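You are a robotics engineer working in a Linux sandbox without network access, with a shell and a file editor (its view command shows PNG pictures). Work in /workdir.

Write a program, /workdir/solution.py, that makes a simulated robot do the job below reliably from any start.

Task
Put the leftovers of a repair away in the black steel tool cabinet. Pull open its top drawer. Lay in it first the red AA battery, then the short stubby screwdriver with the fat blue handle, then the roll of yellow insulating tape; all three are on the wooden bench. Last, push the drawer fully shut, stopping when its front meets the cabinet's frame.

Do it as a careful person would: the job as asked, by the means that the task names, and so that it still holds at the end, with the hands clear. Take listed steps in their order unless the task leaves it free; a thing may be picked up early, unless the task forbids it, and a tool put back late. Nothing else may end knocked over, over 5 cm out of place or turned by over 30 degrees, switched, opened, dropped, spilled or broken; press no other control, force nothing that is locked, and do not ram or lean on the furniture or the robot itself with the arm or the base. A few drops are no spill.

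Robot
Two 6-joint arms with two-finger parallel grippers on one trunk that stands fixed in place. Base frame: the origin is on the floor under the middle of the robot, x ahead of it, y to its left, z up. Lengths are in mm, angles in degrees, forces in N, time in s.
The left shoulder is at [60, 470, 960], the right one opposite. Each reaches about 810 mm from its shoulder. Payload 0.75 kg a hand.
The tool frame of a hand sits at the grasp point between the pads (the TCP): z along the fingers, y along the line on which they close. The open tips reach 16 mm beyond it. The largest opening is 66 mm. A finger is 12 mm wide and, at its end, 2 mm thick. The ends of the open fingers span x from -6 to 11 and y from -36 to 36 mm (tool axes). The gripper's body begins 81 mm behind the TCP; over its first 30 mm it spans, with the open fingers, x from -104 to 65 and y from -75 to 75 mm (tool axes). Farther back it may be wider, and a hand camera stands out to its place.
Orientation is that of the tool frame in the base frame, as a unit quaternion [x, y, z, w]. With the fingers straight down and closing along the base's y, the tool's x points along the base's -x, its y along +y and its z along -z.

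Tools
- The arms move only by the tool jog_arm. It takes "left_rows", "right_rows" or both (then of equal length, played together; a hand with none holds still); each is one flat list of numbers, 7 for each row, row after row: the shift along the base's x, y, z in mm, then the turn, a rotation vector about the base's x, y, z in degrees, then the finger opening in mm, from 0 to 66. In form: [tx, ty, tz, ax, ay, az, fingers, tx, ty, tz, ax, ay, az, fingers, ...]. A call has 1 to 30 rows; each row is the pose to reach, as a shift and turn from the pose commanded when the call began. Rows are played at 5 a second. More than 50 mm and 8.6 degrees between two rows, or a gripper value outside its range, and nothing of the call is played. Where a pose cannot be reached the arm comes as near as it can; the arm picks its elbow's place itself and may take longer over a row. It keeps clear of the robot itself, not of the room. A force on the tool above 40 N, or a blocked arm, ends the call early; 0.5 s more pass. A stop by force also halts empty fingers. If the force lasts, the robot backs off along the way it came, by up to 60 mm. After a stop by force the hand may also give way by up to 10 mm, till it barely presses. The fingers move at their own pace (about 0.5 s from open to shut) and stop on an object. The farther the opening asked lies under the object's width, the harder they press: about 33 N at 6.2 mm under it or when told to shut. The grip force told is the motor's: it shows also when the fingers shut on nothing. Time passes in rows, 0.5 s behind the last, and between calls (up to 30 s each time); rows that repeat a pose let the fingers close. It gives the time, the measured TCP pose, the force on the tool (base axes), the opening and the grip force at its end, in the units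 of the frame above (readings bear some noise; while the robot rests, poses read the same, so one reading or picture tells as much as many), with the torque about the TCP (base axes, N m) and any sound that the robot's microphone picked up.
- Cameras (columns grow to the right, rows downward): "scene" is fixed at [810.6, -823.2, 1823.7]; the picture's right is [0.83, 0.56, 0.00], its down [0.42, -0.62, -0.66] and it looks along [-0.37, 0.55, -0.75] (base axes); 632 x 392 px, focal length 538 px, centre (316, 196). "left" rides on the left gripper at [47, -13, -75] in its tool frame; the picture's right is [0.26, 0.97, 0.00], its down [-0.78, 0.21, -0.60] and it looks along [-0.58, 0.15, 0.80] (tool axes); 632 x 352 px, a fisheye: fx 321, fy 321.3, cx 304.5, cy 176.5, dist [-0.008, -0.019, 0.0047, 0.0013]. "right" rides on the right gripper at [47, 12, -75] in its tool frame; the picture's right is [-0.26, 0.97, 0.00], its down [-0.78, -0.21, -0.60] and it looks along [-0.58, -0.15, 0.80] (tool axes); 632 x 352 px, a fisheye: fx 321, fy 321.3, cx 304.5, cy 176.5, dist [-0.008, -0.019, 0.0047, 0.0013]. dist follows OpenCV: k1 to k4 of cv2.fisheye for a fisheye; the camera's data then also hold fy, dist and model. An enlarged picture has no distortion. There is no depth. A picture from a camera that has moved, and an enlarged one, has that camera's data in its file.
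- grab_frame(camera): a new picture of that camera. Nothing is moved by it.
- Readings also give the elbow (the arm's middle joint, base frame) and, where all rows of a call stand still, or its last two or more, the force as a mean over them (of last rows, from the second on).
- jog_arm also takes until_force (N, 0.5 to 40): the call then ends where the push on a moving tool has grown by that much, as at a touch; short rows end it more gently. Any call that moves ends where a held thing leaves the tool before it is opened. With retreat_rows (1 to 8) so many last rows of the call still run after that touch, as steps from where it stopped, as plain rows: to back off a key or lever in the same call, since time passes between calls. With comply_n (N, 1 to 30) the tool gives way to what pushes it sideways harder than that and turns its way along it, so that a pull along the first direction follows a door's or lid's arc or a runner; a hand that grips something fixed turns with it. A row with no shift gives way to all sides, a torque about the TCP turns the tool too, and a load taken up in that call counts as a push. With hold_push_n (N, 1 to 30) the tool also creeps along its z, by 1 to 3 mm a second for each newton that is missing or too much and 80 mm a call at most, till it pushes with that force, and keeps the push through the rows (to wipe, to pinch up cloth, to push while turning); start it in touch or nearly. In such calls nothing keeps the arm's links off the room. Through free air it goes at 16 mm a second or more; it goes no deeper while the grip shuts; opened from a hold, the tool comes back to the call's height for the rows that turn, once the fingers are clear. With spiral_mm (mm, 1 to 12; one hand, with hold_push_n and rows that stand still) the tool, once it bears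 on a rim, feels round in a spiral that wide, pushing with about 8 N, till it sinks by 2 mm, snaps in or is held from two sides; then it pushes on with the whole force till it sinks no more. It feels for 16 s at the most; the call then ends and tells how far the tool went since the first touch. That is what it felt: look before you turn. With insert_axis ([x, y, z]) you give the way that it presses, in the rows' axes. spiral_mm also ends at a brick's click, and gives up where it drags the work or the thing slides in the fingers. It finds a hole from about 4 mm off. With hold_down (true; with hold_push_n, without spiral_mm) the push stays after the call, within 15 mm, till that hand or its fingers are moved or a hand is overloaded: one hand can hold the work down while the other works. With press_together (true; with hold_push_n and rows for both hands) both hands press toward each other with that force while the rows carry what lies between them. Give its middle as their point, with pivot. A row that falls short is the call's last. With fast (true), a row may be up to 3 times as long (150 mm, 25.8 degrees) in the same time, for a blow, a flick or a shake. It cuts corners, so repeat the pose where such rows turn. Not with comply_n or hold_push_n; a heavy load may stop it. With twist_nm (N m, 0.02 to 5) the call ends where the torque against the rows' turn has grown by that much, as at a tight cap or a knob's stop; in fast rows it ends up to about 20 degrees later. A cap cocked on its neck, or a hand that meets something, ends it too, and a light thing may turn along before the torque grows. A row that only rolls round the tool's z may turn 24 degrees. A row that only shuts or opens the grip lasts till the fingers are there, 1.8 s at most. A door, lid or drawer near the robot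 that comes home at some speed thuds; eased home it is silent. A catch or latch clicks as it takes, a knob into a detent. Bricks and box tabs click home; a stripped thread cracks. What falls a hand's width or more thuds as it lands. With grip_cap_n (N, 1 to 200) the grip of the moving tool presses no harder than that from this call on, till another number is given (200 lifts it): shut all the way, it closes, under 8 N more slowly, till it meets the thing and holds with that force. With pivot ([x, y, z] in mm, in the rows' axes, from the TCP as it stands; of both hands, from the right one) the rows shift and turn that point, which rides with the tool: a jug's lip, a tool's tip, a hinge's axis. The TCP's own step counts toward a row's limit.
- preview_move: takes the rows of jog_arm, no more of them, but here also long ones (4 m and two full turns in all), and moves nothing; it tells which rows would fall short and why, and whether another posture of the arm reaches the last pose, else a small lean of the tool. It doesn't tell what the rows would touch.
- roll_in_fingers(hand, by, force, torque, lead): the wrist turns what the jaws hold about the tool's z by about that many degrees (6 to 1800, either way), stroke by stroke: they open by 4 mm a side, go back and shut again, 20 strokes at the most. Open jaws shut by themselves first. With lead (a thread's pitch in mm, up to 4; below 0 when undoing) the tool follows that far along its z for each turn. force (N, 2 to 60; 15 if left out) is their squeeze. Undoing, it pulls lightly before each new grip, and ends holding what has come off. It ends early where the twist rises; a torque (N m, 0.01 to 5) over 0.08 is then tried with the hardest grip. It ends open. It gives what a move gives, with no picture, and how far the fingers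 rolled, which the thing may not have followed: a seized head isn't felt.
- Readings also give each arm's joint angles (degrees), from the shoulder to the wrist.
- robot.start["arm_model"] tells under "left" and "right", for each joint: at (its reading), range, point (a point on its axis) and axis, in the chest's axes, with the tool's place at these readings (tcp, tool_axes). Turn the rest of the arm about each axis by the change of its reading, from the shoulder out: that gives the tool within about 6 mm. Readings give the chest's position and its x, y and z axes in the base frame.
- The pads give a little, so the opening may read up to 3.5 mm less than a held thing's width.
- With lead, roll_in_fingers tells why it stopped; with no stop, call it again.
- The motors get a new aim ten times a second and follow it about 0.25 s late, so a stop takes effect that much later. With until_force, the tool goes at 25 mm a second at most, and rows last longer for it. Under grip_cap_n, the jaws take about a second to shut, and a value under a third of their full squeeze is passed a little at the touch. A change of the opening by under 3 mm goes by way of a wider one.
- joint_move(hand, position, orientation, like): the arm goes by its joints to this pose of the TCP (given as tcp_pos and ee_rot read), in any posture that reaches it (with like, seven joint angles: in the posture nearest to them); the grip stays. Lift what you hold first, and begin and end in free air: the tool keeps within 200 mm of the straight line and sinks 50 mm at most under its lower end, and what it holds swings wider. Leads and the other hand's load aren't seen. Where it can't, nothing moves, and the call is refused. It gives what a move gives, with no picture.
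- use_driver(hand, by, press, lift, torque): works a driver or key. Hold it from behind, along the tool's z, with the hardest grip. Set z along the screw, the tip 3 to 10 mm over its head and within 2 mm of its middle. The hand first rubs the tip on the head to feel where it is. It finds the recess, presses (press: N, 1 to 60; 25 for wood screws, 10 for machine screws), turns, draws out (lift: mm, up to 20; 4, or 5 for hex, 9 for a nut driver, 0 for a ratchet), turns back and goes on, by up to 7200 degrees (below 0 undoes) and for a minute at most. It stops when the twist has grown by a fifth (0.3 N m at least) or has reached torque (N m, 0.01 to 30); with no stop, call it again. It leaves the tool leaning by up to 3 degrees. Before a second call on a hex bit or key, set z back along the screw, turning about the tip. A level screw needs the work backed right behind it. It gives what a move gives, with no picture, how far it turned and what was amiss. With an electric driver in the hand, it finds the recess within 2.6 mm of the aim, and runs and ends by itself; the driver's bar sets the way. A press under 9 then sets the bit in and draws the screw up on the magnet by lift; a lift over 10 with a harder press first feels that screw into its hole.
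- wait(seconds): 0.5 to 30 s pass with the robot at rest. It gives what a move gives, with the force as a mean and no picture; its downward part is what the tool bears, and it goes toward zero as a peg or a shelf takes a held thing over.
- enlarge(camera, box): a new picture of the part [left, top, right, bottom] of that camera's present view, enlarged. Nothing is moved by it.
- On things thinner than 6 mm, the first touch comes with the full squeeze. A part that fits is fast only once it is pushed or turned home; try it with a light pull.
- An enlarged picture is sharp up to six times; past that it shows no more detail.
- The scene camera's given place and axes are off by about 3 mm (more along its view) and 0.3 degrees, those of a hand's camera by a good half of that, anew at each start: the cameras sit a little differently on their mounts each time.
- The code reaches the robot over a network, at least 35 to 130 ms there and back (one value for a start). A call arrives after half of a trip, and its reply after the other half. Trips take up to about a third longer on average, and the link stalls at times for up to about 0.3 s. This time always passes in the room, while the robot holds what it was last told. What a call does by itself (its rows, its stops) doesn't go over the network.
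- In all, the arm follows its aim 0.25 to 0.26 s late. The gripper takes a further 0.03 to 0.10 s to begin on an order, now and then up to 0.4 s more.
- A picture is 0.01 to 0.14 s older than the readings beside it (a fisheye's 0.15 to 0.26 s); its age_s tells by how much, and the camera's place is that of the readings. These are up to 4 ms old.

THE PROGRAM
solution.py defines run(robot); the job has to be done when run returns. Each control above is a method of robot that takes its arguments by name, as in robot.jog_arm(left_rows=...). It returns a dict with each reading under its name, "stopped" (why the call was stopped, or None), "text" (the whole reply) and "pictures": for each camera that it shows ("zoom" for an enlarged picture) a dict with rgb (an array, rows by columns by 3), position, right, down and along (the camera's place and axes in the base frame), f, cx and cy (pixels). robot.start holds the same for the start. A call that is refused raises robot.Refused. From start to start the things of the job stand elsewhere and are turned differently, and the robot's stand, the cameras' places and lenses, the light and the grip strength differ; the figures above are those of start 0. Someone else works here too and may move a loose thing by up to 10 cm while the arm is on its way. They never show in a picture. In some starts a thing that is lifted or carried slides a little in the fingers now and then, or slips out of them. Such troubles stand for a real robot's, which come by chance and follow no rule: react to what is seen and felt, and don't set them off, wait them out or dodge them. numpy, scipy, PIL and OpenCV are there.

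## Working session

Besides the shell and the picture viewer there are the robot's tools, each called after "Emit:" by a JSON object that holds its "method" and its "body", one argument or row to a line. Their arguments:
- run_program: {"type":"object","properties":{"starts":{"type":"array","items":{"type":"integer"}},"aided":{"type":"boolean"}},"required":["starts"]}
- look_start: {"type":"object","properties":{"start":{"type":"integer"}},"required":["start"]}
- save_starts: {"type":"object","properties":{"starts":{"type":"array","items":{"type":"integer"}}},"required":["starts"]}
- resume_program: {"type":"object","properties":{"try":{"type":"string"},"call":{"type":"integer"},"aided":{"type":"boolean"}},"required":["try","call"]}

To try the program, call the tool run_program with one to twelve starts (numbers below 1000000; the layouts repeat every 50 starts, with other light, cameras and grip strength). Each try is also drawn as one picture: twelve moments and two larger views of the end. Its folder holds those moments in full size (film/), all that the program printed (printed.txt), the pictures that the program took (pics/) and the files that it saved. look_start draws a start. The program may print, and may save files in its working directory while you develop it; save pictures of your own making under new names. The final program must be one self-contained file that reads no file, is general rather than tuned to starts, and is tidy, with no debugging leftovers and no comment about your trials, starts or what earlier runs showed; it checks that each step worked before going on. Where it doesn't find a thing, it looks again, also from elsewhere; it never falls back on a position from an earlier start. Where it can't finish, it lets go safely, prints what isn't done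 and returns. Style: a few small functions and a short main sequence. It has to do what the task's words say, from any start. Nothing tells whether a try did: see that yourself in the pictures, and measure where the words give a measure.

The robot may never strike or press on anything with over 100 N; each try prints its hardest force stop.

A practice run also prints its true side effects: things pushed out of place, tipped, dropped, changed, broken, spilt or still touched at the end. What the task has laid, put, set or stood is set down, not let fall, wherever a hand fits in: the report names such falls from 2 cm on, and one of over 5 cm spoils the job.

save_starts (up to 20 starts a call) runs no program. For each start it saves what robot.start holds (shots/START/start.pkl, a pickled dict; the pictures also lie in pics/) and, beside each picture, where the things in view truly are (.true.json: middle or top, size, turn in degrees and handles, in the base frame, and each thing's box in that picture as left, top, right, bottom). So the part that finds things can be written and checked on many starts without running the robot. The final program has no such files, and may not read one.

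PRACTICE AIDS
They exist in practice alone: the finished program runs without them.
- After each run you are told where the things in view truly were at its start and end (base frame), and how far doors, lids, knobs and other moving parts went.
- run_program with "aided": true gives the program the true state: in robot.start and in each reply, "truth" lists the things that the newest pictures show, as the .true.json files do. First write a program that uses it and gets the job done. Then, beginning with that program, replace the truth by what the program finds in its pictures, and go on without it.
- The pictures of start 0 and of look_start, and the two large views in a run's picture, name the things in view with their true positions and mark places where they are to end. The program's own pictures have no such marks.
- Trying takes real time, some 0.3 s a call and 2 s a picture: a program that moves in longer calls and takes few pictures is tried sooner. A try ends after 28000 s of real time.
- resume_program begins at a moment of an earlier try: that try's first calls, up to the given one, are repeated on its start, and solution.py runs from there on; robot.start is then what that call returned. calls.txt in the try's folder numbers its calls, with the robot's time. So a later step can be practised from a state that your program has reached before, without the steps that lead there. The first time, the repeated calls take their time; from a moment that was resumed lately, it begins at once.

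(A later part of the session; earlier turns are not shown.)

```bash
cd /workdir && ls && wc -l main.py dbg.py && sed -n 1,330p main.py
```

```text
chk.py
dbg.py
dev.py
e1.py
ed.py
fits.py
hk.py
lg.py
lib0.py
main.py
mont.py
off.py
pics
rg.sh
runs
shots
sm.py
solution.py
start0
t1.py
t10.py
t11.py
t12.py
t13.py
t14.py
t15.py
t2.py
t20.py
t21.py
t22.py
t3.py
t4.py
t5.py
t6.py
t7.py
t8.py
t9.py
tab.py
tmp
vis0.py
  968 main.py
   75 dbg.py
 1043 total
"""Put the battery, the stubby screwdriver and the tape away in the tool cabinet's top drawer.

The right arm works the drawer, the left one looks and carries. Units are mm, degrees and N.
A hand pose is (x, y, z, spin, roll, pitch): with no roll or pitch the fingers point down,
and spin is the heading of the hand's camera. A place is (x, y, z, heading).
"""
from contextlib import suppress
from dataclasses import dataclass
from itertools import combinations, cycle, product

import cv2
import numpy as np
from scipy.optimize import least_squares
from scipy.spatial import cKDTree
from scipy.spatial.transform import Rotation as Rot

# Furniture. The cabinet's frame lies on the floor under the middle of the shut pull's lip.
BENCH_TOP, CABINET_TOP, DRAWER_TOP, PULL_TOP, DRAWER_FLOOR = 850, 838, 800, 795, 738
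PULL_DEPTH, PULL_HEIGHT, PULL_END = 32, 24, 292
DRAWER_FRONT, DRAWER_SIDE, DRAWER_TRAVEL = 50, 303, 415
BENCH_FRONT, BENCH_SIDE, CARRY_LEVEL = -198, 350, 920

# Robot. PLAY is how far each joint's aim leads it while it turns back, and forth.
UPPER_ARM, FOREARM, HAND, STRETCH, FAR, MOST_LEAN, TRUNK_FRONT = 305.9, 300, 200, 597, 722, 80, 175
PLAY = np.outer([-1, 1], [.12, 1.2, 0, 0, 0, 0])
FINGERTIPS, CAMERA, OPEN = (2, 0, 16), (47, -13, -75), 66
TOUR = [(40, 0, 0), (20, 0, 15), (10, 15, 5), (0, 0, 0), (0, 0, 10), (-10, -15, 10), (0, 0, 25), (-35, 0, 5)]


class Unfinished(Exception):
    """A step of the job could not be done."""


class Stopped(Unfinished):
    """A move ended early."""


@dataclass(eq=False)
class Item:
    name: str
    colour: object  # tells its coloured pixels from red, green and blue
    rings: list     # its coloured skin: (place on axis, radius, normal's lean, always shows)
    dip: float      # of its axis, as it lies
    spine: list     # its bulk: balls along its heading, as (place, radius)
    height: float   # of the gripped point over what it lies on
    width: float
    opening: float
    run_in: float   # how far the fingers come in level, where they only just fit round it


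ITEMS = [
    Item("battery",
         lambda r, g, b: (r > 1.75 * g) & (r > 1.6 * b) & (r > g + 35) & (g - b < .2 * (r - b)),
         [(-19, 7.1, 0, 1), (19, 7.1, 0, 1)],
         0, [(-24, 7), (-12, 7), (0, 7), (12, 7), (24, 7)], 7, 14, 36, 0),
    Item("screwdriver",
         lambda r, g, b: (b > 1.22 * r) & (b > 1.13 * g) & (b > r + 15) & (g - r < .5 * (b - r)),
         [(-20, 5, -80, 0), (-17.5, 12, -55, 0), (-12, 17.3, -30, 0),
          (20, 13.8, 0, 1), (29, 14, 20, 1), (31, 11, 85, 1)],
         4, [(-3, 18), (18, 15), (42, 4), (57, 4), (72, 4)], 17, 32, 58, 0),
    Item("tape",
         lambda r, g, b: (g > 50) & ((g - b) / g - abs(r - g) / np.maximum(r, g) > .25),
         [(-9.5, 31, 0, 1), (9.5, 31, 0, 1), (9.5, 31, 90, 0)],
         -90, [(0, 31)], 9.5, 61, OPEN, 28),
]


# ---------------------------------------------------------------- geometry

def unit(v):
    return v / np.linalg.norm(v, axis=-1, keepdims=True)


def wrap(angle):
    return (angle + 180) % 360 - 180


def heading(v):
    return np.degrees(np.arctan2(v[..., 1], v[..., 0]))


def grid(*ranges):
    return np.stack(np.meshgrid(*ranges, indexing="ij"), -1).reshape(-1, len(ranges)).astype(float)


def turned(points, angle):
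    """Points turned about the vertical; many angles give as many sets of points."""
    return np.asarray(points) @ Rot.from_euler("z", -angle, degrees=True).as_matrix()


def to_base(place, points):
    origin = place[:3] if place.ndim == 1 else place[:, None, :3]
    return turned(points, place[..., 3]) + origin


def to_local(place, points):
    return turned(points - place[:3], -place[3])


def attitude(pose):
    return Rot.from_euler("ZXY", pose[..., 3:] * [1, 1, -1] + [0, 0, 180], degrees=True)


def backed_off(pose, back, up):
    return np.r_[to_base(pose, [-back, 0, up]), pose[3:]]


# ---------------------------------------------------------------- arms

class Arm:
    """Moves an arm by true poses, making up for its joints' offsets and play."""

    def __init__(self, robot, side):
        self.robot, self.side = robot, side
        self.mirror = np.array([1, 1 if side == "left" else -1, 1])
        self.shoulder = self.mirror * [60, 470, 960]
        self.offsets, self.lead, self.opening = np.zeros(6), np.zeros(6), OPEN
        self.read(robot.start)

    def read(self, reply):
        self.gap = reply[self.side + "_finger_gap"]
        self.force = np.array(reply[self.side + "_wrist_force"])
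        self.joints = self.inverse(np.array(reply[self.side + "_tcp_pos"]),
                                   Rot.from_quat(reply[self.side + "_ee_rot"]), UPPER_ARM + FOREARM - .1)

    def forward(self, q):
        upper = Rot.from_euler("ZY", q[:2], degrees=True)
        fore = upper * Rot.from_euler("Y", q[2] - 90, degrees=True)
        rot = fore * Rot.from_euler("XYX", q[3:], degrees=True) * Rot.from_euler("Y", np.pi / 2)
        links = upper.apply([0, 0, UPPER_ARM]) + fore.apply([FOREARM, 0, 0]) + rot.apply([0, 0, HAND])
        return self.shoulder + links, rot

    def wrist(self, position, rot):
        return position - rot.apply([0, 0, HAND]) - self.shoulder

    def inverse(self, position, rot, stretch=STRETCH):
        """Joint angles for one pose or many; beyond the arm's stretch, the nearest."""
        wrist = self.wrist(position, rot)
        far = np.minimum(np.linalg.norm(wrist, axis=-1), stretch)
        bend = np.arccos((far**2 - UPPER_ARM**2 - FOREARM**2) / (2 * UPPER_ARM * FOREARM))
        lean = np.arccos(unit(wrist)[..., 2]) - np.arcsin(FOREARM * np.sin(bend) / far)
        swing = np.radians(heading(wrist))
        fore = Rot.from_euler("ZY", np.stack([swing, lean + bend - np.pi / 2], -1))
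        rest = (fore.inv() * rot * Rot.from_euler("Y", -np.pi / 2)).as_euler("XYX")
        return np.degrees(np.concatenate([np.stack([swing, lean, bend], -1), rest], -1))

    @property
    def pose(self):
        position, rot = self.forward(self.joints + self.offsets)
        spin, roll, pitch = rot.as_euler("ZXY", degrees=True)
        return np.r_[position, self.joints[0] + wrap(spin - self.joints[0]), roll, wrap(180 - pitch)]

    def jog(self, rows):
        """Play the rows; gives why they were stopped, or None."""
        reply = self.robot.jog_arm(**{self.side + "_rows": np.ravel(rows).astype(float).tolist()})
        self.read(reply)
        stopped = "out of reach" if "out of reach" in reply["text"] else reply["stopped"]
        self.lead *= not stopped
        return stopped

    def step(self, way):
        return self.jog([[*way, 0, 0, 0, self.opening]])

    def follow(self, path):
        """Pass through true joint angles in one call; gives why it was stopped, or None."""
        before, rows = self.joints, []
        origin, facing = self.forward(before + self.lead)
        for joints in path - self.offsets:
            self.lead = np.clip(self.lead + 4 * (joints - before), *PLAY)
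            position, rot = self.forward(joints + self.lead)
            rows.append([*position - origin, *(rot * facing.inv()).as_rotvec(degrees=True), self.opening])
            before = joints
        stopped = self.jog(rows)
        if not stopped:
            self.lead = np.clip(self.lead + before - self.joints, *PLAY)
        return stopped

    def travel(self, path):
        """Follow a path to its end. Friction alone can stop the arm, but not twice in one place."""
        halt = None
        while len(path):
            stopped = self.follow(path[:30])
            done = np.linalg.norm(path - self.joints - self.offsets, axis=1).argmin() if stopped else 30
            path = path[done:]
            if stopped and ("force" not in stopped or len(path) == halt):
                raise Stopped(f"the {self.side} arm was stopped ({stopped})")
            halt = len(path) if stopped else None

    def aim(self, poses):
        return self.inverse(poses[..., :3], attitude(poses))

    def swing(self, goal):
        """Go to the goal through free air, all joints turning evenly."""
        start, end = self.joints + self.offsets, self.aim(goal)
        marks = [self.forward(joints) for joints in np.linspace(start, end, 11)]
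        count = 10 * max(max(np.linalg.norm(q - p) / 21, (s * r.inv()).magnitude() / .1)
                         for (p, r), (q, s) in zip(marks, marks[1:]))
        self.travel(np.linspace(start, end, int(count) + 2)[1:])

    def move(self, goal, step=20):
        """Go to the goal on a straight line."""
        way = goal - self.pose
        count = max(np.linalg.norm(way[:3]) / step, np.abs(way[3:]).sum() / 5)
        self.travel(self.aim(np.linspace(self.pose, goal, int(count) + 2)[1:]))

    def nudge(self, goal):
        """A small move that leaves the shoulder, which sticks, where it is."""
        start = self.joints + self.offsets

        def misfit(free):
            position, rot = self.forward(np.insert(free, 1, start[1]))
            return np.r_[position - goal[:3], 1.3 * (rot * attitude(goal).inv()).as_rotvec(degrees=True)]

        self.follow(np.insert(least_squares(misfit, np.delete(start, 1)).x, 1, start[1])[None])

    def settle(self, goal, step=12):
        for _ in range(2):
            if abs(self.pose - goal).max() > 6:
                self.move(goal, step)
        for _ in range(2):
            miss = goal - self.pose
            if (abs(miss[:3]) > [1.2, 1.2, 3]).any():
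                self.nudge(self.pose + np.clip(miss, -6, 6))

    def rise(self, level, step=15):
        goal = backed_off(self.pose, 0, level - self.pose[2])
        for _ in range(2):
            if self.pose[2] < level - 8:
                self.move(goal, step)

    def stand_aside(self):
        self.rise(CARRY_LEVEL)
        self.swing(np.r_[self.shoulder + self.mirror * [280, 120, 70], 0, 0, 0])

    def grip(self, opening):
        self.opening = opening
        for _ in range(3):
            if not self.jog([[0, 0, 0, 0, 0, 0, opening]] * 3):
                break

    def holds(self, item):
        return self.opening == 0 and item.width - 7 < self.gap < min(item.width + 9, OPEN - 1.5)

    def release(self):
        """Open just enough to let go, and lift the hand off."""
        if self.opening == 0:
            self.grip(min(self.gap + 12, OPEN))
        self.rise(min(self.pose[2] + 35, CARRY_LEVEL), step=6)
        self.rise(CARRY_LEVEL)
        self.opening = OPEN

    def feel(self, way, limit=8, fine=False):
        """Creep along way till the hand stalls or the push on it grows by limit; False if neither happens."""
        start, along, gone, push = self.pose, unit(np.array(way, float)), [0], [self.force]
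        step = 2.8 if fine else 1.5
        while gone[-1] < np.linalg.norm(way):
            if fine:
                self.nudge(start + np.r_[along * (gone[-1] + step), 0, 0, 0])
            elif self.step(along * step):
                return True
            gone.append((self.pose - start)[:3] @ along)
            push.append(self.force)
            slowed = len(gone) > 2 and gone[-1] - gone[-3] < (step if fine else 1.6 * step)
            if len(gone) > 4 and gone[-1] - gone[-5] < step or slowed and (push[-5:][0] - push[-1]) @ along > limit:
                return True
        return False

    def touch_down(self, depth):
        """Feel downward for a surface and ease off it again."""
        touched = self.feel([0, 0, -depth], 12, fine=True)
        self.nudge(backed_off(self.pose, 0, 7 * touched))
        return touched

    def view(self, target, far, spin=0, roll=0, pitch=0):
        """Point the camera at a target from that far away, without stretching."""
        pose = np.r_[target, heading(target - self.shoulder) + spin, roll, pitch]
        pose[:3] -= attitude(pose).apply(self.mirror * (CAMERA + far * np.array([-.5, .14, .85])))
        wrist = self.wrist(pose[:3], attitude(pose))
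        pose[:2] -= unit(wrist[:2]) * max(0, np.linalg.norm(wrist) - STRETCH + 40)
        self.opening = OPEN
        self.swing(pose)

    def mounted(self, picture, offsets):
        """A picture of this hand, with its camera where those joint offsets put it."""
        position, rot = self.forward(picture["joints"] + offsets)
        eye, right, down, along = rot.apply(picture["mount"])
        return dict(picture, position=position + eye, right=right, down=down, along=along)

    def look(self, at=None, radius=0):
        self.read(self.robot.wait(seconds=.5))
        picture = photograph(self.robot, self.side)
        position, rot = self.forward(self.joints)
        mount = rot.inv().apply([picture["position"] - position, *axes(picture)])
        picture = self.mounted(dict(picture, joints=self.joints, mount=mount), self.offsets)
        return picture if at is None else enlarged(self.robot, self.side, picture, at, radius)


# ---------------------------------------------------------------- cameras

def photograph(robot, camera):
    return robot.grab_frame(camera=camera)["pictures"][camera]


def enlarged(robot, camera, picture, at, radius):
    """A sharper picture of what lies round a point in that camera's present picture."""
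    size = np.array(picture["rgb"].shape[1::-1])
    half = max(30, picture["f"] * radius / np.linalg.norm(at - picture["position"]))
    middle = np.clip(project(picture, at), 0, size)
    box = np.clip([middle - half, middle + half], 0, size).astype(int).ravel().tolist()
    zoom = robot.enlarge(camera=camera, box=box)["pictures"]["zoom"]
    return dict(zoom, **{key: picture[key] for key in ("position", "right", "down", "along")})


def axes(picture):
    return np.array([picture["right"], picture["down"], picture["along"]])


def lens(picture):
    """Angles off the camera's axis, and how many pixels from the centre they show."""
    angle = np.linspace(0, 1.4, 500)
    if "dist" in picture:
        return angle, picture["f"] * angle * np.polyval([*picture["dist"][::-1], 1], angle**2)
    return angle, picture["f"] * np.tan(angle)


def project(picture, points):
    ray = unit((points - picture["position"]) @ axes(picture).T)
    out = np.interp(np.arccos(ray[..., 2:]), *lens(picture))
    return unit(ray[..., :2] + 1e-9) * out + [picture["cx"] - .5, picture["cy"] - .5]
```

```bash
cd /workdir && sed -n 330,700p main.py
```

```text
def rays(picture, pixels):
    off = np.reshape(pixels, (-1, 2)) - np.array([picture["cx"] - .5, picture["cy"] - .5]) + 1e-9
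    angle = np.interp(np.linalg.norm(off, axis=1, keepdims=True), *lens(picture)[::-1])
    return np.c_[unit(off) * np.sin(angle), np.cos(angle)] @ axes(picture)


def on_level(picture, ray, level):
    return picture["position"] + ray * (level - picture["position"][2]) / min(ray[2], -1e-3)


def past_fingers(picture, points):
    """Which points a hand's camera sees between or beyond its open fingers."""
    eye = picture["mount"][0]
    ray = (points - picture["position"]) @ axes(picture).T @ picture["mount"][1:]
    crossing = eye - ray * eye[0] / np.minimum(ray[..., :1], -1e-3)
    return (crossing[..., 2] > 30) | (abs(crossing[..., 1] - eye[1] / 4) < 23)


def colours(pictures, points):
    """The brightest colour that the pictures show at each point, or NaN where none shows it."""
    found = np.full(points.shape, np.nan)
    for picture in pictures:
        pixel = np.rint(project(picture, points)).astype(int)
        seen = ((pixel >= 0) & (pixel < picture["rgb"].shape[1::-1])).all(-1)
        if "mount" in picture:
            seen &= past_fingers(picture, points)
        smooth = cv2.GaussianBlur(picture["rgb"], (3, 3), .7)
        found[seen] = np.fmax(found[seen], smooth[pixel[seen][:, 1], pixel[seen][:, 0]])
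    return found


# ---------------------------------------------------------------- finding things

def contrast(pictures, places, line, lights, darks):
    """For each place, how much brighter one side of a line in its frame is than the other."""
    def shade(shift):
        return np.log(8 + colours(pictures, to_base(places, line + shift)).mean(-1))
    rise = np.min([shade(s) for s in lights], 0) - np.max([shade(s) for s in darks], 0)
    return np.nansum(np.tanh(rise), 1) / (np.isfinite(rise).sum(1) + len(line) / 4)


def pull_score(pictures, places, rim=True):
    """How well each place fits the bright pull with the dark cabinet behind it."""
    behind = rim & (pictures[0]["position"][0] > places[:, 0] + PULL_DEPTH)
    places = places + np.outer(np.where(behind, CABINET_TOP, DRAWER_TOP), [0, 0, 1, 0])
    return contrast(pictures, places, grid([PULL_DEPTH], range(-200, 281, 12), [0]),
                    [[-3, 0, 0]], grid([3, 28, 52], [0], [0]))


def side_score(pictures, places):
    """How well each place fits the pull's left end and the bench's edge beside the cabinet."""
    edge = grid(range(60, 300, 12), [BENCH_SIDE], [BENCH_TOP])
    end = grid(range(2, 26, 4), [PULL_END], [PULL_TOP])
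    return (contrast(pictures, places, edge, grid([0], [4, 20], [0]), grid([0], [-4, -30, -70], [0]))
            + contrast(pictures, places, edge, [[0, 15, 0]], [[0, -25, 0]])
            + contrast(pictures, places, end, [[0, -4, 0]], [[0, 4, 0]]) / 2)


def find_cabinet(pictures, near, span, turn):
    """The shut cabinet's place, within span and turn of near, or None."""
    place = near
    for share in (1, .3, .08):
        shifts, turns = np.linspace(-span, span, 161) * share, np.linspace(-turn, turn, 25) * share
        places = place + grid(shifts, [0], [0], turns)
        place = places[pull_score(pictures, places).argmax()]
        places = place + np.outer(shifts, np.r_[turned([0, 1, 0], place[3]), 0])
        place = places[side_score(pictures, places).argmax()]
    sure = pull_score(pictures, place[None]) > .22 and side_score(pictures, place[None]) > .4
    return place if sure else None


def find_drawer(pictures, cabinet, slide):
    """The place of the drawer that is about so far out, or None."""
    slides, turns = grid(slide + np.arange(-60, 60), cabinet[3] + np.arange(-3, 3, .3)).T
    places = np.c_[cabinet[:3] - slides[:, None] * turned([1, 0, 0], turns), turns]
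    score = pull_score(pictures, places, rim=False)
    return places[score.argmax()] if score.max() > .25 else None


def find_pull(picture, cabinet, y):
    """The height at which a level hand sees the middle of the shut pull, about y along it, or None."""
    heights = PULL_TOP - PULL_HEIGHT / 2 + np.arange(-30, 42)
    places, line = cabinet + np.outer(heights, [0, 0, 1, 0]), grid([0], y + np.arange(-40, 41, 3), [0])
    score = contrast([picture], places, line, grid([0], [0], [-7, 7]), grid([0], [0], [-30, -19, 19, 30]))
    return heights[score > .85 * score.max()].mean() if score.max() > .2 else None


def outlines(picture, item, level, allowed):
    """The rays round each group of patches in the item's colour that lie where allowed."""
    smooth = cv2.GaussianBlur(picture["rgb"].astype(np.float32), (3, 3), .7) + 1
    mask = item.colour(*cv2.split(smooth)).astype(np.uint8)
    patches = []
    for contour in cv2.findContours(mask, cv2.RETR_EXTERNAL, cv2.CHAIN_APPROX_NONE)[0]:
        outline = rays(picture, contour)
        spot = on_level(picture, outline.mean(0), level)
        scale = np.linalg.norm(spot - picture["position"]) / picture["f"]
        if len(contour) > 4 and (cv2.contourArea(contour) + len(contour) / 2) * scale**2 > 12 and allowed(spot):
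            patches.append((spot, outline))
    link = np.ptp([ring[0] for ring in item.rings]) + 10
    groups = {tuple(i for i, (other, _) in enumerate(patches) if np.linalg.norm(other - spot) < link)
              for spot, _ in patches}
    return [np.vstack([patches[i][1] for i in group]) for group in groups]


def skin(item):
    """Points of the item's coloured skin, their normals, and which of them always show."""
    along, radius, lean, sure = np.repeat(item.rings, 60, 0).T
    angle, lean = np.radians(6 * np.arange(len(along))), np.radians(lean)
    ring = np.c_[np.cos(angle), np.sin(angle)]
    dip = Rot.from_euler("y", item.dip, degrees=True)
    return (dip.apply(np.c_[along, radius[:, None] * ring]),
            dip.apply(np.c_[np.sin(lean), np.cos(lean)[:, None] * ring]), sure > 0)


def fit(picture, item, outline, level, known_heading):
    """Match the item's shape to an outline's extent in 24 directions; gives (misfit in mm, place)."""
    eye, view = picture["position"], unit(outline.mean(0))
    spot = on_level(picture, view, level)
    far = np.linalg.norm(spot - eye)
    across = Rot.from_rotvec(np.outer(np.arange(0, 360, 15), view), degrees=True).apply(
        unit(np.cross(view, picture["down"])))
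    points, normals, sure = skin(item)
    if known_heading is None:
        sure[:] = True

    def extent(ray):
        return far * (ray @ across.T) / (ray @ view)[:, None]

    def misfit(v):
        ray = to_base(v[:4], points) - eye
        averted = np.maximum(0, (turned(normals, v[3]) * unit(ray)).sum(1, keepdims=True))
        model = extent(ray) - 40 * averted + v[4] * far / picture["f"]
        astray = 0 if known_heading is None else v[3] - known_heading
        return np.r_[np.clip(seen, model[sure].max(0), model.max(0)) - seen,
                     .3 * (v[2] - level), .25 * astray, 1.5 * v[4]]

    seen = extent(outline).max(0)
    headings = range(0, 360, 60) if known_heading is None else [known_heading]
    best = min((least_squares(misfit, np.r_[spot, h, 0], max_nfev=25) for h in headings),
               key=lambda result: result.cost)
    return np.sqrt(best.cost / 12), best.x[:4]


def detect(picture, item, surface, allowed, known_heading=None):
    """The item's place on a surface, or None where the picture does not show it whole."""
    level = surface + item.height
    known_heading = known_heading if len(item.spine) > 1 else 0
    fits = [fit(picture, item, outline, level, known_heading)
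            for outline in outlines(picture, item, level, allowed)]
    error, place = min(fits, key=lambda f: f[0], default=(np.inf, None))
    return place if error < 1.1 + item.width / 60 else None


def around(place, radius):
    return lambda spot: np.linalg.norm(spot[:2] - place[:2]) < radius


def matches(views):
    """Features that two views share, as (one view's index, the other's, pixels, pixels)."""
    sift = cv2.SIFT_create(contrastThreshold=.02)
    features = [sift.detectAndCompute(cv2.cvtColor(view["rgb"], cv2.COLOR_RGB2GRAY), None) for view in views]
    for (i, (these, a)), (j, (those, b)) in combinations(enumerate(features), 2):
        found = cv2.BFMatcher().knnMatch(a, b, k=2) if min(len(these), len(those)) > 1 else []
        pairs = np.reshape([these[m.queryIdx].pt + those[m.trainIdx].pt
                            for m, rival in found if m.distance < .7 * rival.distance], (-1, 4))
        pairs = pairs[np.linalg.norm(pairs[:, :2] - pairs[:, 2:], axis=1) > 8]
        yield i, j, pairs[:, :2], pairs[:, 2:]


def joint_offsets(arm, views, landmarks):
    """The arm's joint offsets that make its views agree with each other and with items on the bench."""
    shared, sightings = list(matches(views)), []
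    for (i, view), (k, (item, place)) in product(enumerate(views), enumerate(landmarks.items())):
        seen = detect(view, item, BENCH_TOP, around(place, 60), place[3])
        if seen is not None:
            sightings.append((i, k, project(view, seen[:3]), np.r_[place[:2], BENCH_TOP + item.height]))

    def misfit(v):
        now, shifts = [arm.mounted(view, v[:6]) for view in views], v[6:].reshape(-1, 2)
        errors = [v[:6] * [.08, .1, .1, .02, .02, .02]] * 3 + [v[6:] * .008]
        for i, j, these, those in shared:
            base = now[i]["position"] - now[j]["position"]
            a, b = np.cross(rays(now[i], these), base), rays(now[j], those)
            errors.append(np.degrees((a * b).sum(1) / np.sqrt((a**2 + np.cross(b, base)**2).sum(1) + 1)))
        for i, k, pixel, point in sightings:
            errors += [.08 * (project(now[i], point + [*shifts[k], 0]) - pixel)] * 6
        return np.concatenate(errors)

    limits = np.r_[4, 2, 2, 10, 8, 10, [60] * 2 * len(landmarks)]
    v = np.zeros(len(limits))
    for scale in (2, .5, .15):
        v = least_squares(misfit, v, loss="cauchy", f_scale=scale, bounds=(-limits, limits), max_nfev=30).x
    return v[:6]


def calibrate(arm, middle, landmarks):
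    """Look at a part of the bench from all round, and set the arm's joint offsets by that."""
    views = []
    for target, angles in zip(cycle([*landmarks.values(), middle]), TOUR):
        arm.view((middle + target[:3]) / 2, 290, *angles)
        views.append(arm.look())
    arm.offsets = joint_offsets(arm, views, landmarks)


# ---------------------------------------------------------------- choosing hand poses

def hand_balls(opening):
    """A hand's bulk as balls (x, y, z, radius) in the tool frame."""
    half = opening / 2
    side = np.array([(2, half, 11, 5), (2, half, 0, 9), (-6, half + 6, -15, 8), (9, half + 6, -15, 8),
                     (-13, half + 14, -35, 10), (12, half + 14, -35, 10), (-18, half + 17, -58, 12),
                     (20, half + 17, -58, 12), (-10, 57, -90, 16), (10, 57, -90, 16), (53, 14, -84, 12)])
    middle = [(0, 0, -110, 36), (0, 0, -155, 36), (0, 0, -200, 36), (-78, 0, -125, 36)]
    return np.vstack([side, side * [1, -1, 1, 1], middle])


def item_balls(item):
    return np.array([(along, 0, 0, radius) for along, radius in item.spine])


def holding(item, spots, angles):
    """The hand poses at those angles that hold the item at those spots, fingertips on the surface."""
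    poses = np.c_[np.broadcast_to(spots, angles.shape), angles]
    rot, (roll, pitch) = attitude(poses), np.abs(np.sin(np.radians(angles[:, 1:]))).T
    fingers = rot.apply([0, 0, 1])
    depth = (item.height - 5 * pitch - item.width / 2 * roll) / -fingers[:, 2]
    poses[:, :3] += fingers * depth[:, None] - rot.apply(FINGERTIPS)
    return poses


def strain(arm, poses):
    """The cost of each pose stretching the arm or, far worse, lying beyond its joints' easy range."""
    joints = np.abs(arm.aim(poses) - arm.offsets)
    excess = [joints[:, 1] - MOST_LEAN, joints[:, 3] - 70, 17 - joints[:, 4], joints[:, 5] - 150,
              np.linalg.norm(arm.wrist(poses[:, :3], attitude(poses)), axis=1) - STRETCH + 3]
    return 50 * np.maximum(excess, 0).sum(0) + np.maximum(55 - joints[:, 2], 0)**2 / 50


def crowding(centres, radii, points, blocks):
    """The cost of each set of balls coming within 18 mm of loose points or, worse, of furniture."""
    def lack(room):
        return np.maximum(18 - (room - radii).min(1), 0)**2
    cost = lack(cKDTree(points).query(centres, distance_upper_bound=60)[0]) / 10
    for frame, low, high in blocks:
        local = to_local(frame, centres)
        cost += lack(np.linalg.norm(local - np.clip(local, low, high), axis=-1)) / 4
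    return cost


def hand_crowding(poses, opening, points, blocks):
    balls = hand_balls(opening)
    centres = poses[:, None, :3] + balls[:, :3] @ attitude(poses).inv().as_matrix()
    return crowding(centres, balls[:, 3], points, blocks)


def bulk(item, place):
    """Points over the item's surface."""
    shell = unit(grid([-1, -.4, .4, 1], [-1, -.4, .4, 1], [0, 1]))
    return to_base(place, np.vstack([ball[:3] + shell * np.minimum(ball[3], [99, 99, item.height])
                                     for ball in item_balls(item)]))


# ---------------------------------------------------------------- the job

class Job:
    def __init__(self, robot):
        self.robot, self.left, self.right = robot, Arm(robot, "left"), Arm(robot, "right")
        self.cabinet = self.drawer = self.slide = self.contents = self.relay = self.home = self.hooked = None
        self.places = {}

    def use(self, arm):
        """Clear the way for one arm."""
        (self.left if arm is self.right else self.right).stand_aside()
        return arm

    # Looking.

    def scene(self, at=None, radius=0):
        picture = photograph(self.robot, "scene")
        return picture if at is None else enlarged(self.robot, "scene", picture, at, radius)

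    def pan(self, spins):
        """Pictures from over the drawer's left side."""
        arm, pictures = self.use(self.left), []
        arm.opening = OPEN
        stand = to_base(self.cabinet, [TRUNK_FRONT + 210 - self.cabinet[0], 320, BENCH_TOP + 80])
        for spin in spins:
            arm.swing(np.r_[stand, self.cabinet[3] + spin, 0, 8])
            pictures.append(arm.look())
        return pictures

    def bench_middle(self):
        return to_base(self.cabinet, [0, BENCH_SIDE + 140, BENCH_TOP])

    def over_bench(self, spot):
        x, y, _ = to_local(self.cabinet, spot)
        return BENCH_FRONT - 25 < x < 260 and BENCH_SIDE - 25 < y < 800

    def over_drawer(self, spot):
        x, y, _ = to_local(self.drawer, spot)
        return DRAWER_FRONT - 15 < x < self.slide + 100 and abs(y) < DRAWER_SIDE + 15

    def surface_under(self, spot):
        return BENCH_TOP if self.over_bench(spot) else DRAWER_FLOOR

    def take_stock(self, items):
        """Note where the scene camera shows these items on the bench."""
        picture = self.scene(self.bench_middle(), 280)
        seen = {item: detect(picture, item, BENCH_TOP, self.over_bench) for item in items}
        self.places.update({item: place for item, place in seen.items() if place is not None})

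    def get_bearings(self):
        """Find the cabinet and the items, and calibrate the left arm on them."""
        ahead, pictures = np.array([620., -220, 0, 0]), [self.scene()]
        self.left.stand_aside()
        self.cabinet = find_cabinet(pictures + [self.scene()], ahead, 240, 12)
        if self.cabinet is None:
            self.cabinet = ahead + [0, 0, 60, 0]
            self.cabinet = find_cabinet(self.pan([0, -25, -50, -75]), ahead, 240, 12)
        if self.cabinet is None:
            raise Unfinished("the cabinet was not found")
        self.take_stock(ITEMS)
        calibrate(self.left, self.bench_middle(), self.places)
        closer = find_cabinet(self.pan([-15, -40, -65]), self.cabinet, 60, 0)
        if closer is None:
            raise Unfinished("the top drawer's pull was not found")
        self.cabinet += (closer - self.cabinet) * [.5, 1, 0, 0]

    def survey_drawer(self):
        """Measure how far the drawer is out and map what lies in it; gives floor points and their colours."""
        pictures = self.pan([-130, -105, -80, -55, -30])
        self.drawer = find_drawer(pictures, self.cabinet, self.slide)
        if self.drawer is None:
            raise Unfinished("the drawer is not seen to be open")
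        self.slide = np.linalg.norm((self.cabinet - self.drawer)[:2])
        xs, ys = np.arange(DRAWER_FRONT + 10, self.slide + 20, 1.5), np.arange(-180, DRAWER_SIDE - 20, 1.5)
        floor = to_base(self.drawer, grid(xs, ys, [DRAWER_FLOOR + 7])).reshape(len(xs), len(ys), 3)
        rgb = np.nan_to_num(colours(pictures, floor)).astype(np.uint8)
        self.contents = floor[cv2.absdiff(rgb, cv2.medianBlur(rgb, 31)).max(-1) > 40]
        return floor, rgb

    def shows_in_drawer(self, item, place):
        floor, rgb = self.survey_drawer()
        near = np.linalg.norm(floor - place[:3], axis=-1) < 45
        return item.colour(*rgb[near].T + 1.).sum() > 15

    def searches(self, near):
        """Pictures in which to seek an item: first where it was, then all over bench and drawer."""
        yield self.scene(near, 180)
        self.use(self.left).stand_aside()
        yield self.scene(near, 180)
        yield self.scene(near, 400)
        spots = grid([-130, 0, 130], [420, 540, 660], [BENCH_TOP])
        spots = np.vstack([spots, grid(np.arange(110 - self.slide, 0, 100), [230, 110, -10], [DRAWER_FLOOR])])
        for spot in [near, *sorted(to_base(self.cabinet, spots), key=lambda s: np.linalg.norm((s - near)[:2]))]:
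            self.left.view(spot, BENCH_TOP + 240 - spot[2])
            yield self.left.look(spot, 140)

    def locate(self, item, near):
        """The item's place and the surface on which it lies."""
        for picture in self.searches(near):
            for surface, allowed in (BENCH_TOP, self.over_bench), (DRAWER_FLOOR, self.over_drawer):
                place = detect(picture, item, surface, allowed)
                if place is not None:
                    return place, surface
        raise Unfinished(f"the {item.name} was not found")

    # Planning.
```

```bash
cd /workdir && sed -n 700,1000p main.py
```

```text
    def loose(self):
        """Points over the loose things that hand and load keep clear of."""
        return np.vstack([self.contents, *(bulk(item, place) for item, place in self.places.items())])

    def blocks(self, surface):
        """The furniture round the drawer's floor, as (frame, low corner, high corner)."""
        return [] if surface == BENCH_TOP else [
            (self.cabinet, [BENCH_FRONT, BENCH_SIDE, 0], [600, 2000, BENCH_TOP]),
            (self.cabinet, [PULL_DEPTH - 2, -BENCH_SIDE, 0], [600, BENCH_SIDE, CABINET_TOP]),
            (self.drawer, [0, -DRAWER_SIDE, 0], [DRAWER_FRONT, DRAWER_SIDE + 15, DRAWER_TOP]),
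            (self.drawer, [0, DRAWER_SIDE, 0], [600, DRAWER_SIDE + 15, PULL_TOP - 5])]

    def berths(self, arm):
        """Where this arm sets things down: the surface, spots on it, the hand's spin and a cost for each."""
        if arm is self.left and self.relay:
            spots = to_base(self.cabinet, grid(range(BENCH_FRONT + 50, 40, 10),
                                               range(BENCH_SIDE + 50, BENCH_SIDE + 200, 10), [BENCH_TOP]))
            way = self.right.shoulder - spots
            return BENCH_TOP, spots, heading(way), np.linalg.norm(way, axis=1) / 8
        inset, ys = (20, range(0, DRAWER_SIDE - 20, 8)) if arm is self.left else (80, range(-120, 100, 8))
        spots = to_base(self.drawer, grid(np.arange(DRAWER_FRONT + inset, self.slide + 20 - inset, 8), ys, [DRAWER_FLOOR]))
        return DRAWER_FLOOR, spots, heading(spots - arm.shoulder), np.zeros(len(spots))

    def plan_lay(self, arm, item, half_turn=0, pitch=25):
        """A hand pose and a free place for the item; the items to come keep their room."""
        surface, spots, spins, costs = self.berths(arm)
        options = grid(range(len(spots)), range(-30, 31, 15), [0], range(15, 51, 5))
        index, kept = options[:, 0].astype(int), np.empty((0, 3))
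        angles = options[:, 1:] + np.outer(spins[index], [1, 0, 0])
        for each in [item] if self.relay else ITEMS[ITEMS.index(item):][::-1]:
            places, balls = np.c_[spots[index] + [0, 0, each.height], angles[:, 0] + half_turn], item_balls(each)
            poses = holding(each, places[:, :3], angles)
            cost = (costs[index] + strain(arm, poses) + abs(options[:, 1]) / 6 + angles[:, 2] / 3
                    + abs(angles[:, 2] - pitch) * (each is item) / 2
                    + hand_crowding(poses, min(each.width + 14, OPEN), self.loose(), self.blocks(surface))
                    + crowding(to_base(places, balls[:, :3]), balls[:, 3],
                               np.vstack([self.loose(), kept]), self.blocks(surface)))
            kept = np.vstack([kept, bulk(each, places[cost.argmin()])])
        return poses[cost.argmin()], places[cost.argmin()]

    def plan_grasp(self, arm, item, place, surface):
        """The hand pose that takes the item squarely, at about the pitch at which it will be laid, or None."""
        radial = heading(place[:3] - arm.shoulder)
        angles = grid(radial + np.arange(-110, 111, 2.5), range(-30, 31, 3), np.arange(0, 56, 2.5))
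        askew = abs(wrap(2 * (angles[:, 0] - place[3]))) / 2 * (len(item.spine) > 1)
        poses = holding(item, place[:3], angles)
        cost = (strain(arm, poses) + askew**2 / 10 + angles[:, 1]**2 * item.width / item.height / 16
                + (angles[:, 2] - self.plan_lay(arm, item)[0][5])**2 / 25 + abs(angles[:, 0] - radial) / 10
                + hand_crowding(poses, item.opening, self.loose(), self.blocks(surface)))
        return poses[cost.argmin()] if surface == BENCH_TOP or cost.min() < 150 else None

    # Carrying.

    def sight(self, arm, item, place, surface):
        """Hover before the item and measure it from close by; gives its place and a grasp, or None."""
        if not arm.offsets.any():
            calibrate(arm, to_base(self.cabinet, [BENCH_FRONT + 60, BENCH_SIDE + 40, BENCH_TOP]), {item: place})
        for _ in range(3):
            grasp = self.plan_grasp(arm, item, place, surface)
            if grasp is None:
                break
            hover = backed_off(grasp, 20 + 50 * np.tan(np.radians(grasp[5])), 55)
            arm.rise(CARRY_LEVEL)
            arm.swing(backed_off(hover, 0, BENCH_TOP - surface + 20))
            arm.settle(hover)
            seen = detect(arm.look(place[:3], 75), item, surface, around(place, 70), place[3])
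            if seen is None:
                break
            shift, place = seen - place, seen
            if np.linalg.norm(shift) < 25:
                return place, grasp + [*shift[:3], 0, 0, 0]
        return None

    def pick(self, arm, item, grasp):
        """Lower the fingers round the item and shut them, unless they land on something."""
        arm.opening = item.opening
        arm.move(backed_off(grasp, item.run_in, 40), step=12)
        for up in 26, 14:
            arm.move(backed_off(grasp, item.run_in, up), step=6)
            if arm.force[2] > 13 and arm.pose[2] > grasp[2] + up + 4:
                return
        arm.settle(backed_off(grasp, item.run_in, 12), step=8)
        arm.settle(backed_off(grasp, 0, 9), step=4)
        arm.touch_down(22)
        arm.grip(0)

    def lay(self, arm, item, taken_from, grasp):
        """Carry the held item to its berth and set it down; gives its place, or None if it is lost."""
        pose, place = self.plan_lay(arm, item, 180 * (abs(wrap(grasp[3] - taken_from[3])) > 90), grasp[5])
        legs = [lambda: arm.rise(CARRY_LEVEL, step=10),
                lambda: arm.swing(backed_off(pose, 12, CARRY_LEVEL - pose[2])),
                lambda: arm.settle(backed_off(pose, 0, 50)),
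                lambda: arm.move(backed_off(pose, 0, 12), step=6)]
        for leg in legs:
            leg()
            if not arm.holds(item):
                return None
        if not arm.touch_down(45):
            raise Unfinished(f"nothing was felt under the {item.name}")
        return place if arm.holds(item) else None

    def carrier(self, place):
        """The arm that takes an item from this place."""
        left, right = (np.linalg.norm(place[:2] - arm.shoulder[:2]) for arm in (self.left, self.right))
        return self.right if right < FAR and (self.relay or left > FAR) else self.left

    def carry(self, arm, item, place, surface):
        """One attempt to take the item to its berth; gives its new place, or None."""
        with suppress(Stopped):
            sighted = self.sight(arm, item, place, surface)
            if sighted:
                self.pick(arm, item, sighted[1])
        for _ in range(3):
            with suppress(Stopped):
                return self.lay(arm, item, *sighted) if arm.holds(item) else None
            arm.grip(0)
        raise Unfinished(f"the {item.name} could not be set down")

    def put_away(self, item):
        self.take_stock(ITEMS[ITEMS.index(item):])
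        near, in_drawer = self.places.pop(item, self.bench_middle())[:3], 0
        for _ in range(12):
            place, surface = self.locate(item, near)
            in_drawer += surface == DRAWER_FLOOR
            if in_drawer > 3:
                print(f"The {item.name} lies in the drawer where it came to rest; it could not be laid anew.")
                break
            arm = self.use(self.carrier(place))
            laid = self.carry(arm, item, place, surface)
            near = place[:3] if arm.opening else np.r_[arm.pose[:2], self.surface_under(arm.pose[:3])]
            arm.release()
            if laid is not None and laid[2] < BENCH_TOP and self.shows_in_drawer(item, place := laid):
                break
        else:
            raise Unfinished(f"the {item.name} could not be carried")
        self.places[item] = place

    # The drawer.

    def at_drawer(self, x, z, spin=0, roll=0, inward=210):
        """A pose of the right hand before the cabinet, on a line that far inward of its shoulder."""
        y = np.clip(self.right.shoulder[1] + inward - self.cabinet[1], -200, 200)
        return np.r_[to_base(self.cabinet, [x, y, z]), self.cabinet[3] + spin, roll, 0]

    def level(self, x, z, aslant=0):
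        """Such a pose with the fingers pointing at the cabinet, one over the other."""
        return self.at_drawer(x, z, 105 + aslant, -82, 300 + 2 * aslant)

    def advance(self):
        """How far the right hand has got along the drawer's runners."""
        return to_local(self.cabinet, self.right.pose[:3])[0]

    def ahead(self, far):
        return turned([far, 0, 0], self.cabinet[3])

    def pinch_pull(self, z):
        """Find the pull's height with the hand's camera and its lip by feel, and pinch it."""
        arm = self.right
        arm.opening = OPEN
        arm.settle(self.level(-95, z), step=20)
        arm.move(self.level(-78, z), step=6)
        z = find_pull(arm.look(), self.cabinet, to_local(self.cabinet, arm.pose[:3])[1])
        if z is None:
            return False
        arm.opening = 14
        with suppress(Stopped):
            for x, up in (-95, 17), (-78, 6), (-60, 2):
                arm.move(self.level(x, z + up), step=5)
        if arm.feel(self.ahead(80)):
            self.home = self.advance(), z + 4
            arm.step(self.ahead(-4))
            arm.grip(OPEN)
        if arm.gap > OPEN - 4:
            with suppress(Stopped):
                arm.move(self.level(self.home[0] + 26, z + 2), step=3)
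            arm.grip(0)
            if abs(arm.gap - PULL_HEIGHT) < 7:
                return True
        arm.grip(14)
        arm.move(self.level(-95, arm.pose[2]), step=6)
        return False

    def pull_handle(self):
        """Draw the pull as far as the wrist has room before the trunk."""
        arm = self.use(self.right)
        arm.move(self.level(-95, CARRY_LEVEL))
        if not any(self.pinch_pull(PULL_TOP + up) for up in (-5, 15, -20, 5)):
            raise Unfinished("the drawer's pull could not be gripped")
        gripped, x = arm.pose, self.advance()
        self.slide = np.clip(gripped[0] - TRUNK_FRONT - 285, 108, 220)
        for out, step in (25, 4), (self.slide / 2, 10), (self.slide, 10):
            arm.move(gripped - np.r_[self.ahead(out), 0, 0, 0], step)
        held = abs(arm.gap - PULL_HEIGHT) < 7
        arm.grip(62)
        arm.move(self.level(x - self.slide - 40, gripped[2], 24), step=8)
        if not held:
            raise Unfinished("the drawer's pull slipped out of the fingers")

    def open_drawer(self):
        """Start the drawer by its pull, then draw it on with the fingers behind its front."""
        arm, depth = self.right, PULL_TOP - 17
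        self.pull_handle()
        arm.rise(CARRY_LEVEL)
        arm.grip(0)
        start = DRAWER_FRONT + 47 + self.home[0] / 2 - self.slide
        arm.move(self.at_drawer(start, CARRY_LEVEL))
        arm.settle(self.at_drawer(start, depth + 60))
        arm.move(self.at_drawer(start, depth), step=8)
        end = max(TRUNK_FRONT + 120 - self.cabinet[0], DRAWER_FRONT + 15 - DRAWER_TRAVEL)
        for x in np.linspace(start, end + 20, 5)[1:]:
            arm.move(self.at_drawer(x, depth), step=8)
        arm.move(self.at_drawer(end, depth), step=3)
        self.hooked = self.advance()
        self.slide = DRAWER_FRONT + 15 - self.hooked
        arm.move(self.at_drawer(self.hooked + 15, depth + 10), step=6)
        self.survey_drawer()
        floor = to_base(self.drawer, [150, 130, 0]) - self.left.shoulder
        corner = to_base(self.cabinet, [BENCH_FRONT + 60, BENCH_SIDE + 60, 0]) - self.right.shoulder
        self.relay = np.linalg.norm(corner[:2]) < FAR - 15 < np.linalg.norm(floor[:2])

    def shut_drawer(self):
        """Push the drawer in from above, then ease it home to where its pull was felt at first."""
        arm, (home, z), room = self.use(self.right), self.home, TRUNK_FRONT + 305 - self.cabinet[0]
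        start, depth = self.hooked - DRAWER_FRONT - 40, PULL_TOP - 10
        arm.offsets = np.zeros(6)
        arm.grip(0)
        arm.swing(self.at_drawer(start, CARRY_LEVEL))
        arm.settle(self.at_drawer(start, depth + 40))
        for x in np.linspace(start, room, 5):
            arm.move(self.at_drawer(x, depth), step=7)
        arm.move(self.at_drawer(room - 20, depth + 15), step=7)
        arm.rise(CARRY_LEVEL)
        arm.opening = 14
        arm.move(self.level(room - 40, CARRY_LEVEL))
        arm.settle(self.level(room - 40, z), step=20)
        for x in np.linspace(room - 20, home - 25, 4):
            arm.move(self.level(x, z), step=7)
        for _ in range(6):
            if arm.feel(self.ahead(home + 6 - self.advance())) and self.advance() > home - 1.5:
                break
        gap = home - self.advance()
        arm.move(self.level(home - gap - 50, z), step=10)
        if gap > 3:
            raise Unfinished(f"the drawer stops {gap:.0f} mm short")

    def let_go(self):
        """Set down what a hand still holds, and take both hands away."""
        for arm in self.left, self.right:
            with suppress(Unfinished, self.robot.Refused):
                if any(arm.holds(item) for item in ITEMS) and abs(arm.pose[4]) < 45:
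                    arm.feel([0, 0, DRAWER_FLOOR - arm.pose[2]])
                if arm.opening == 0:
                    arm.grip(min(arm.gap + 14, OPEN))
                arm.stand_aside()


def run(robot):
    job = Job(robot)
    steps = [("find the cabinet", job.get_bearings), ("open the top drawer", job.open_drawer)]
    steps += [(f"lay the {item.name} in the drawer", lambda item=item: job.put_away(item)) for item in ITEMS]
    steps += [("shut the drawer", job.shut_drawer)]
    try:
        while steps:
            steps[0][1]()
            steps.pop(0)
    except (Unfinished, robot.Refused) as trouble:
        print(f"Stopped: {trouble}. Not done: {'; '.join(name for name, _ in steps)}.")
    job.let_go()
```

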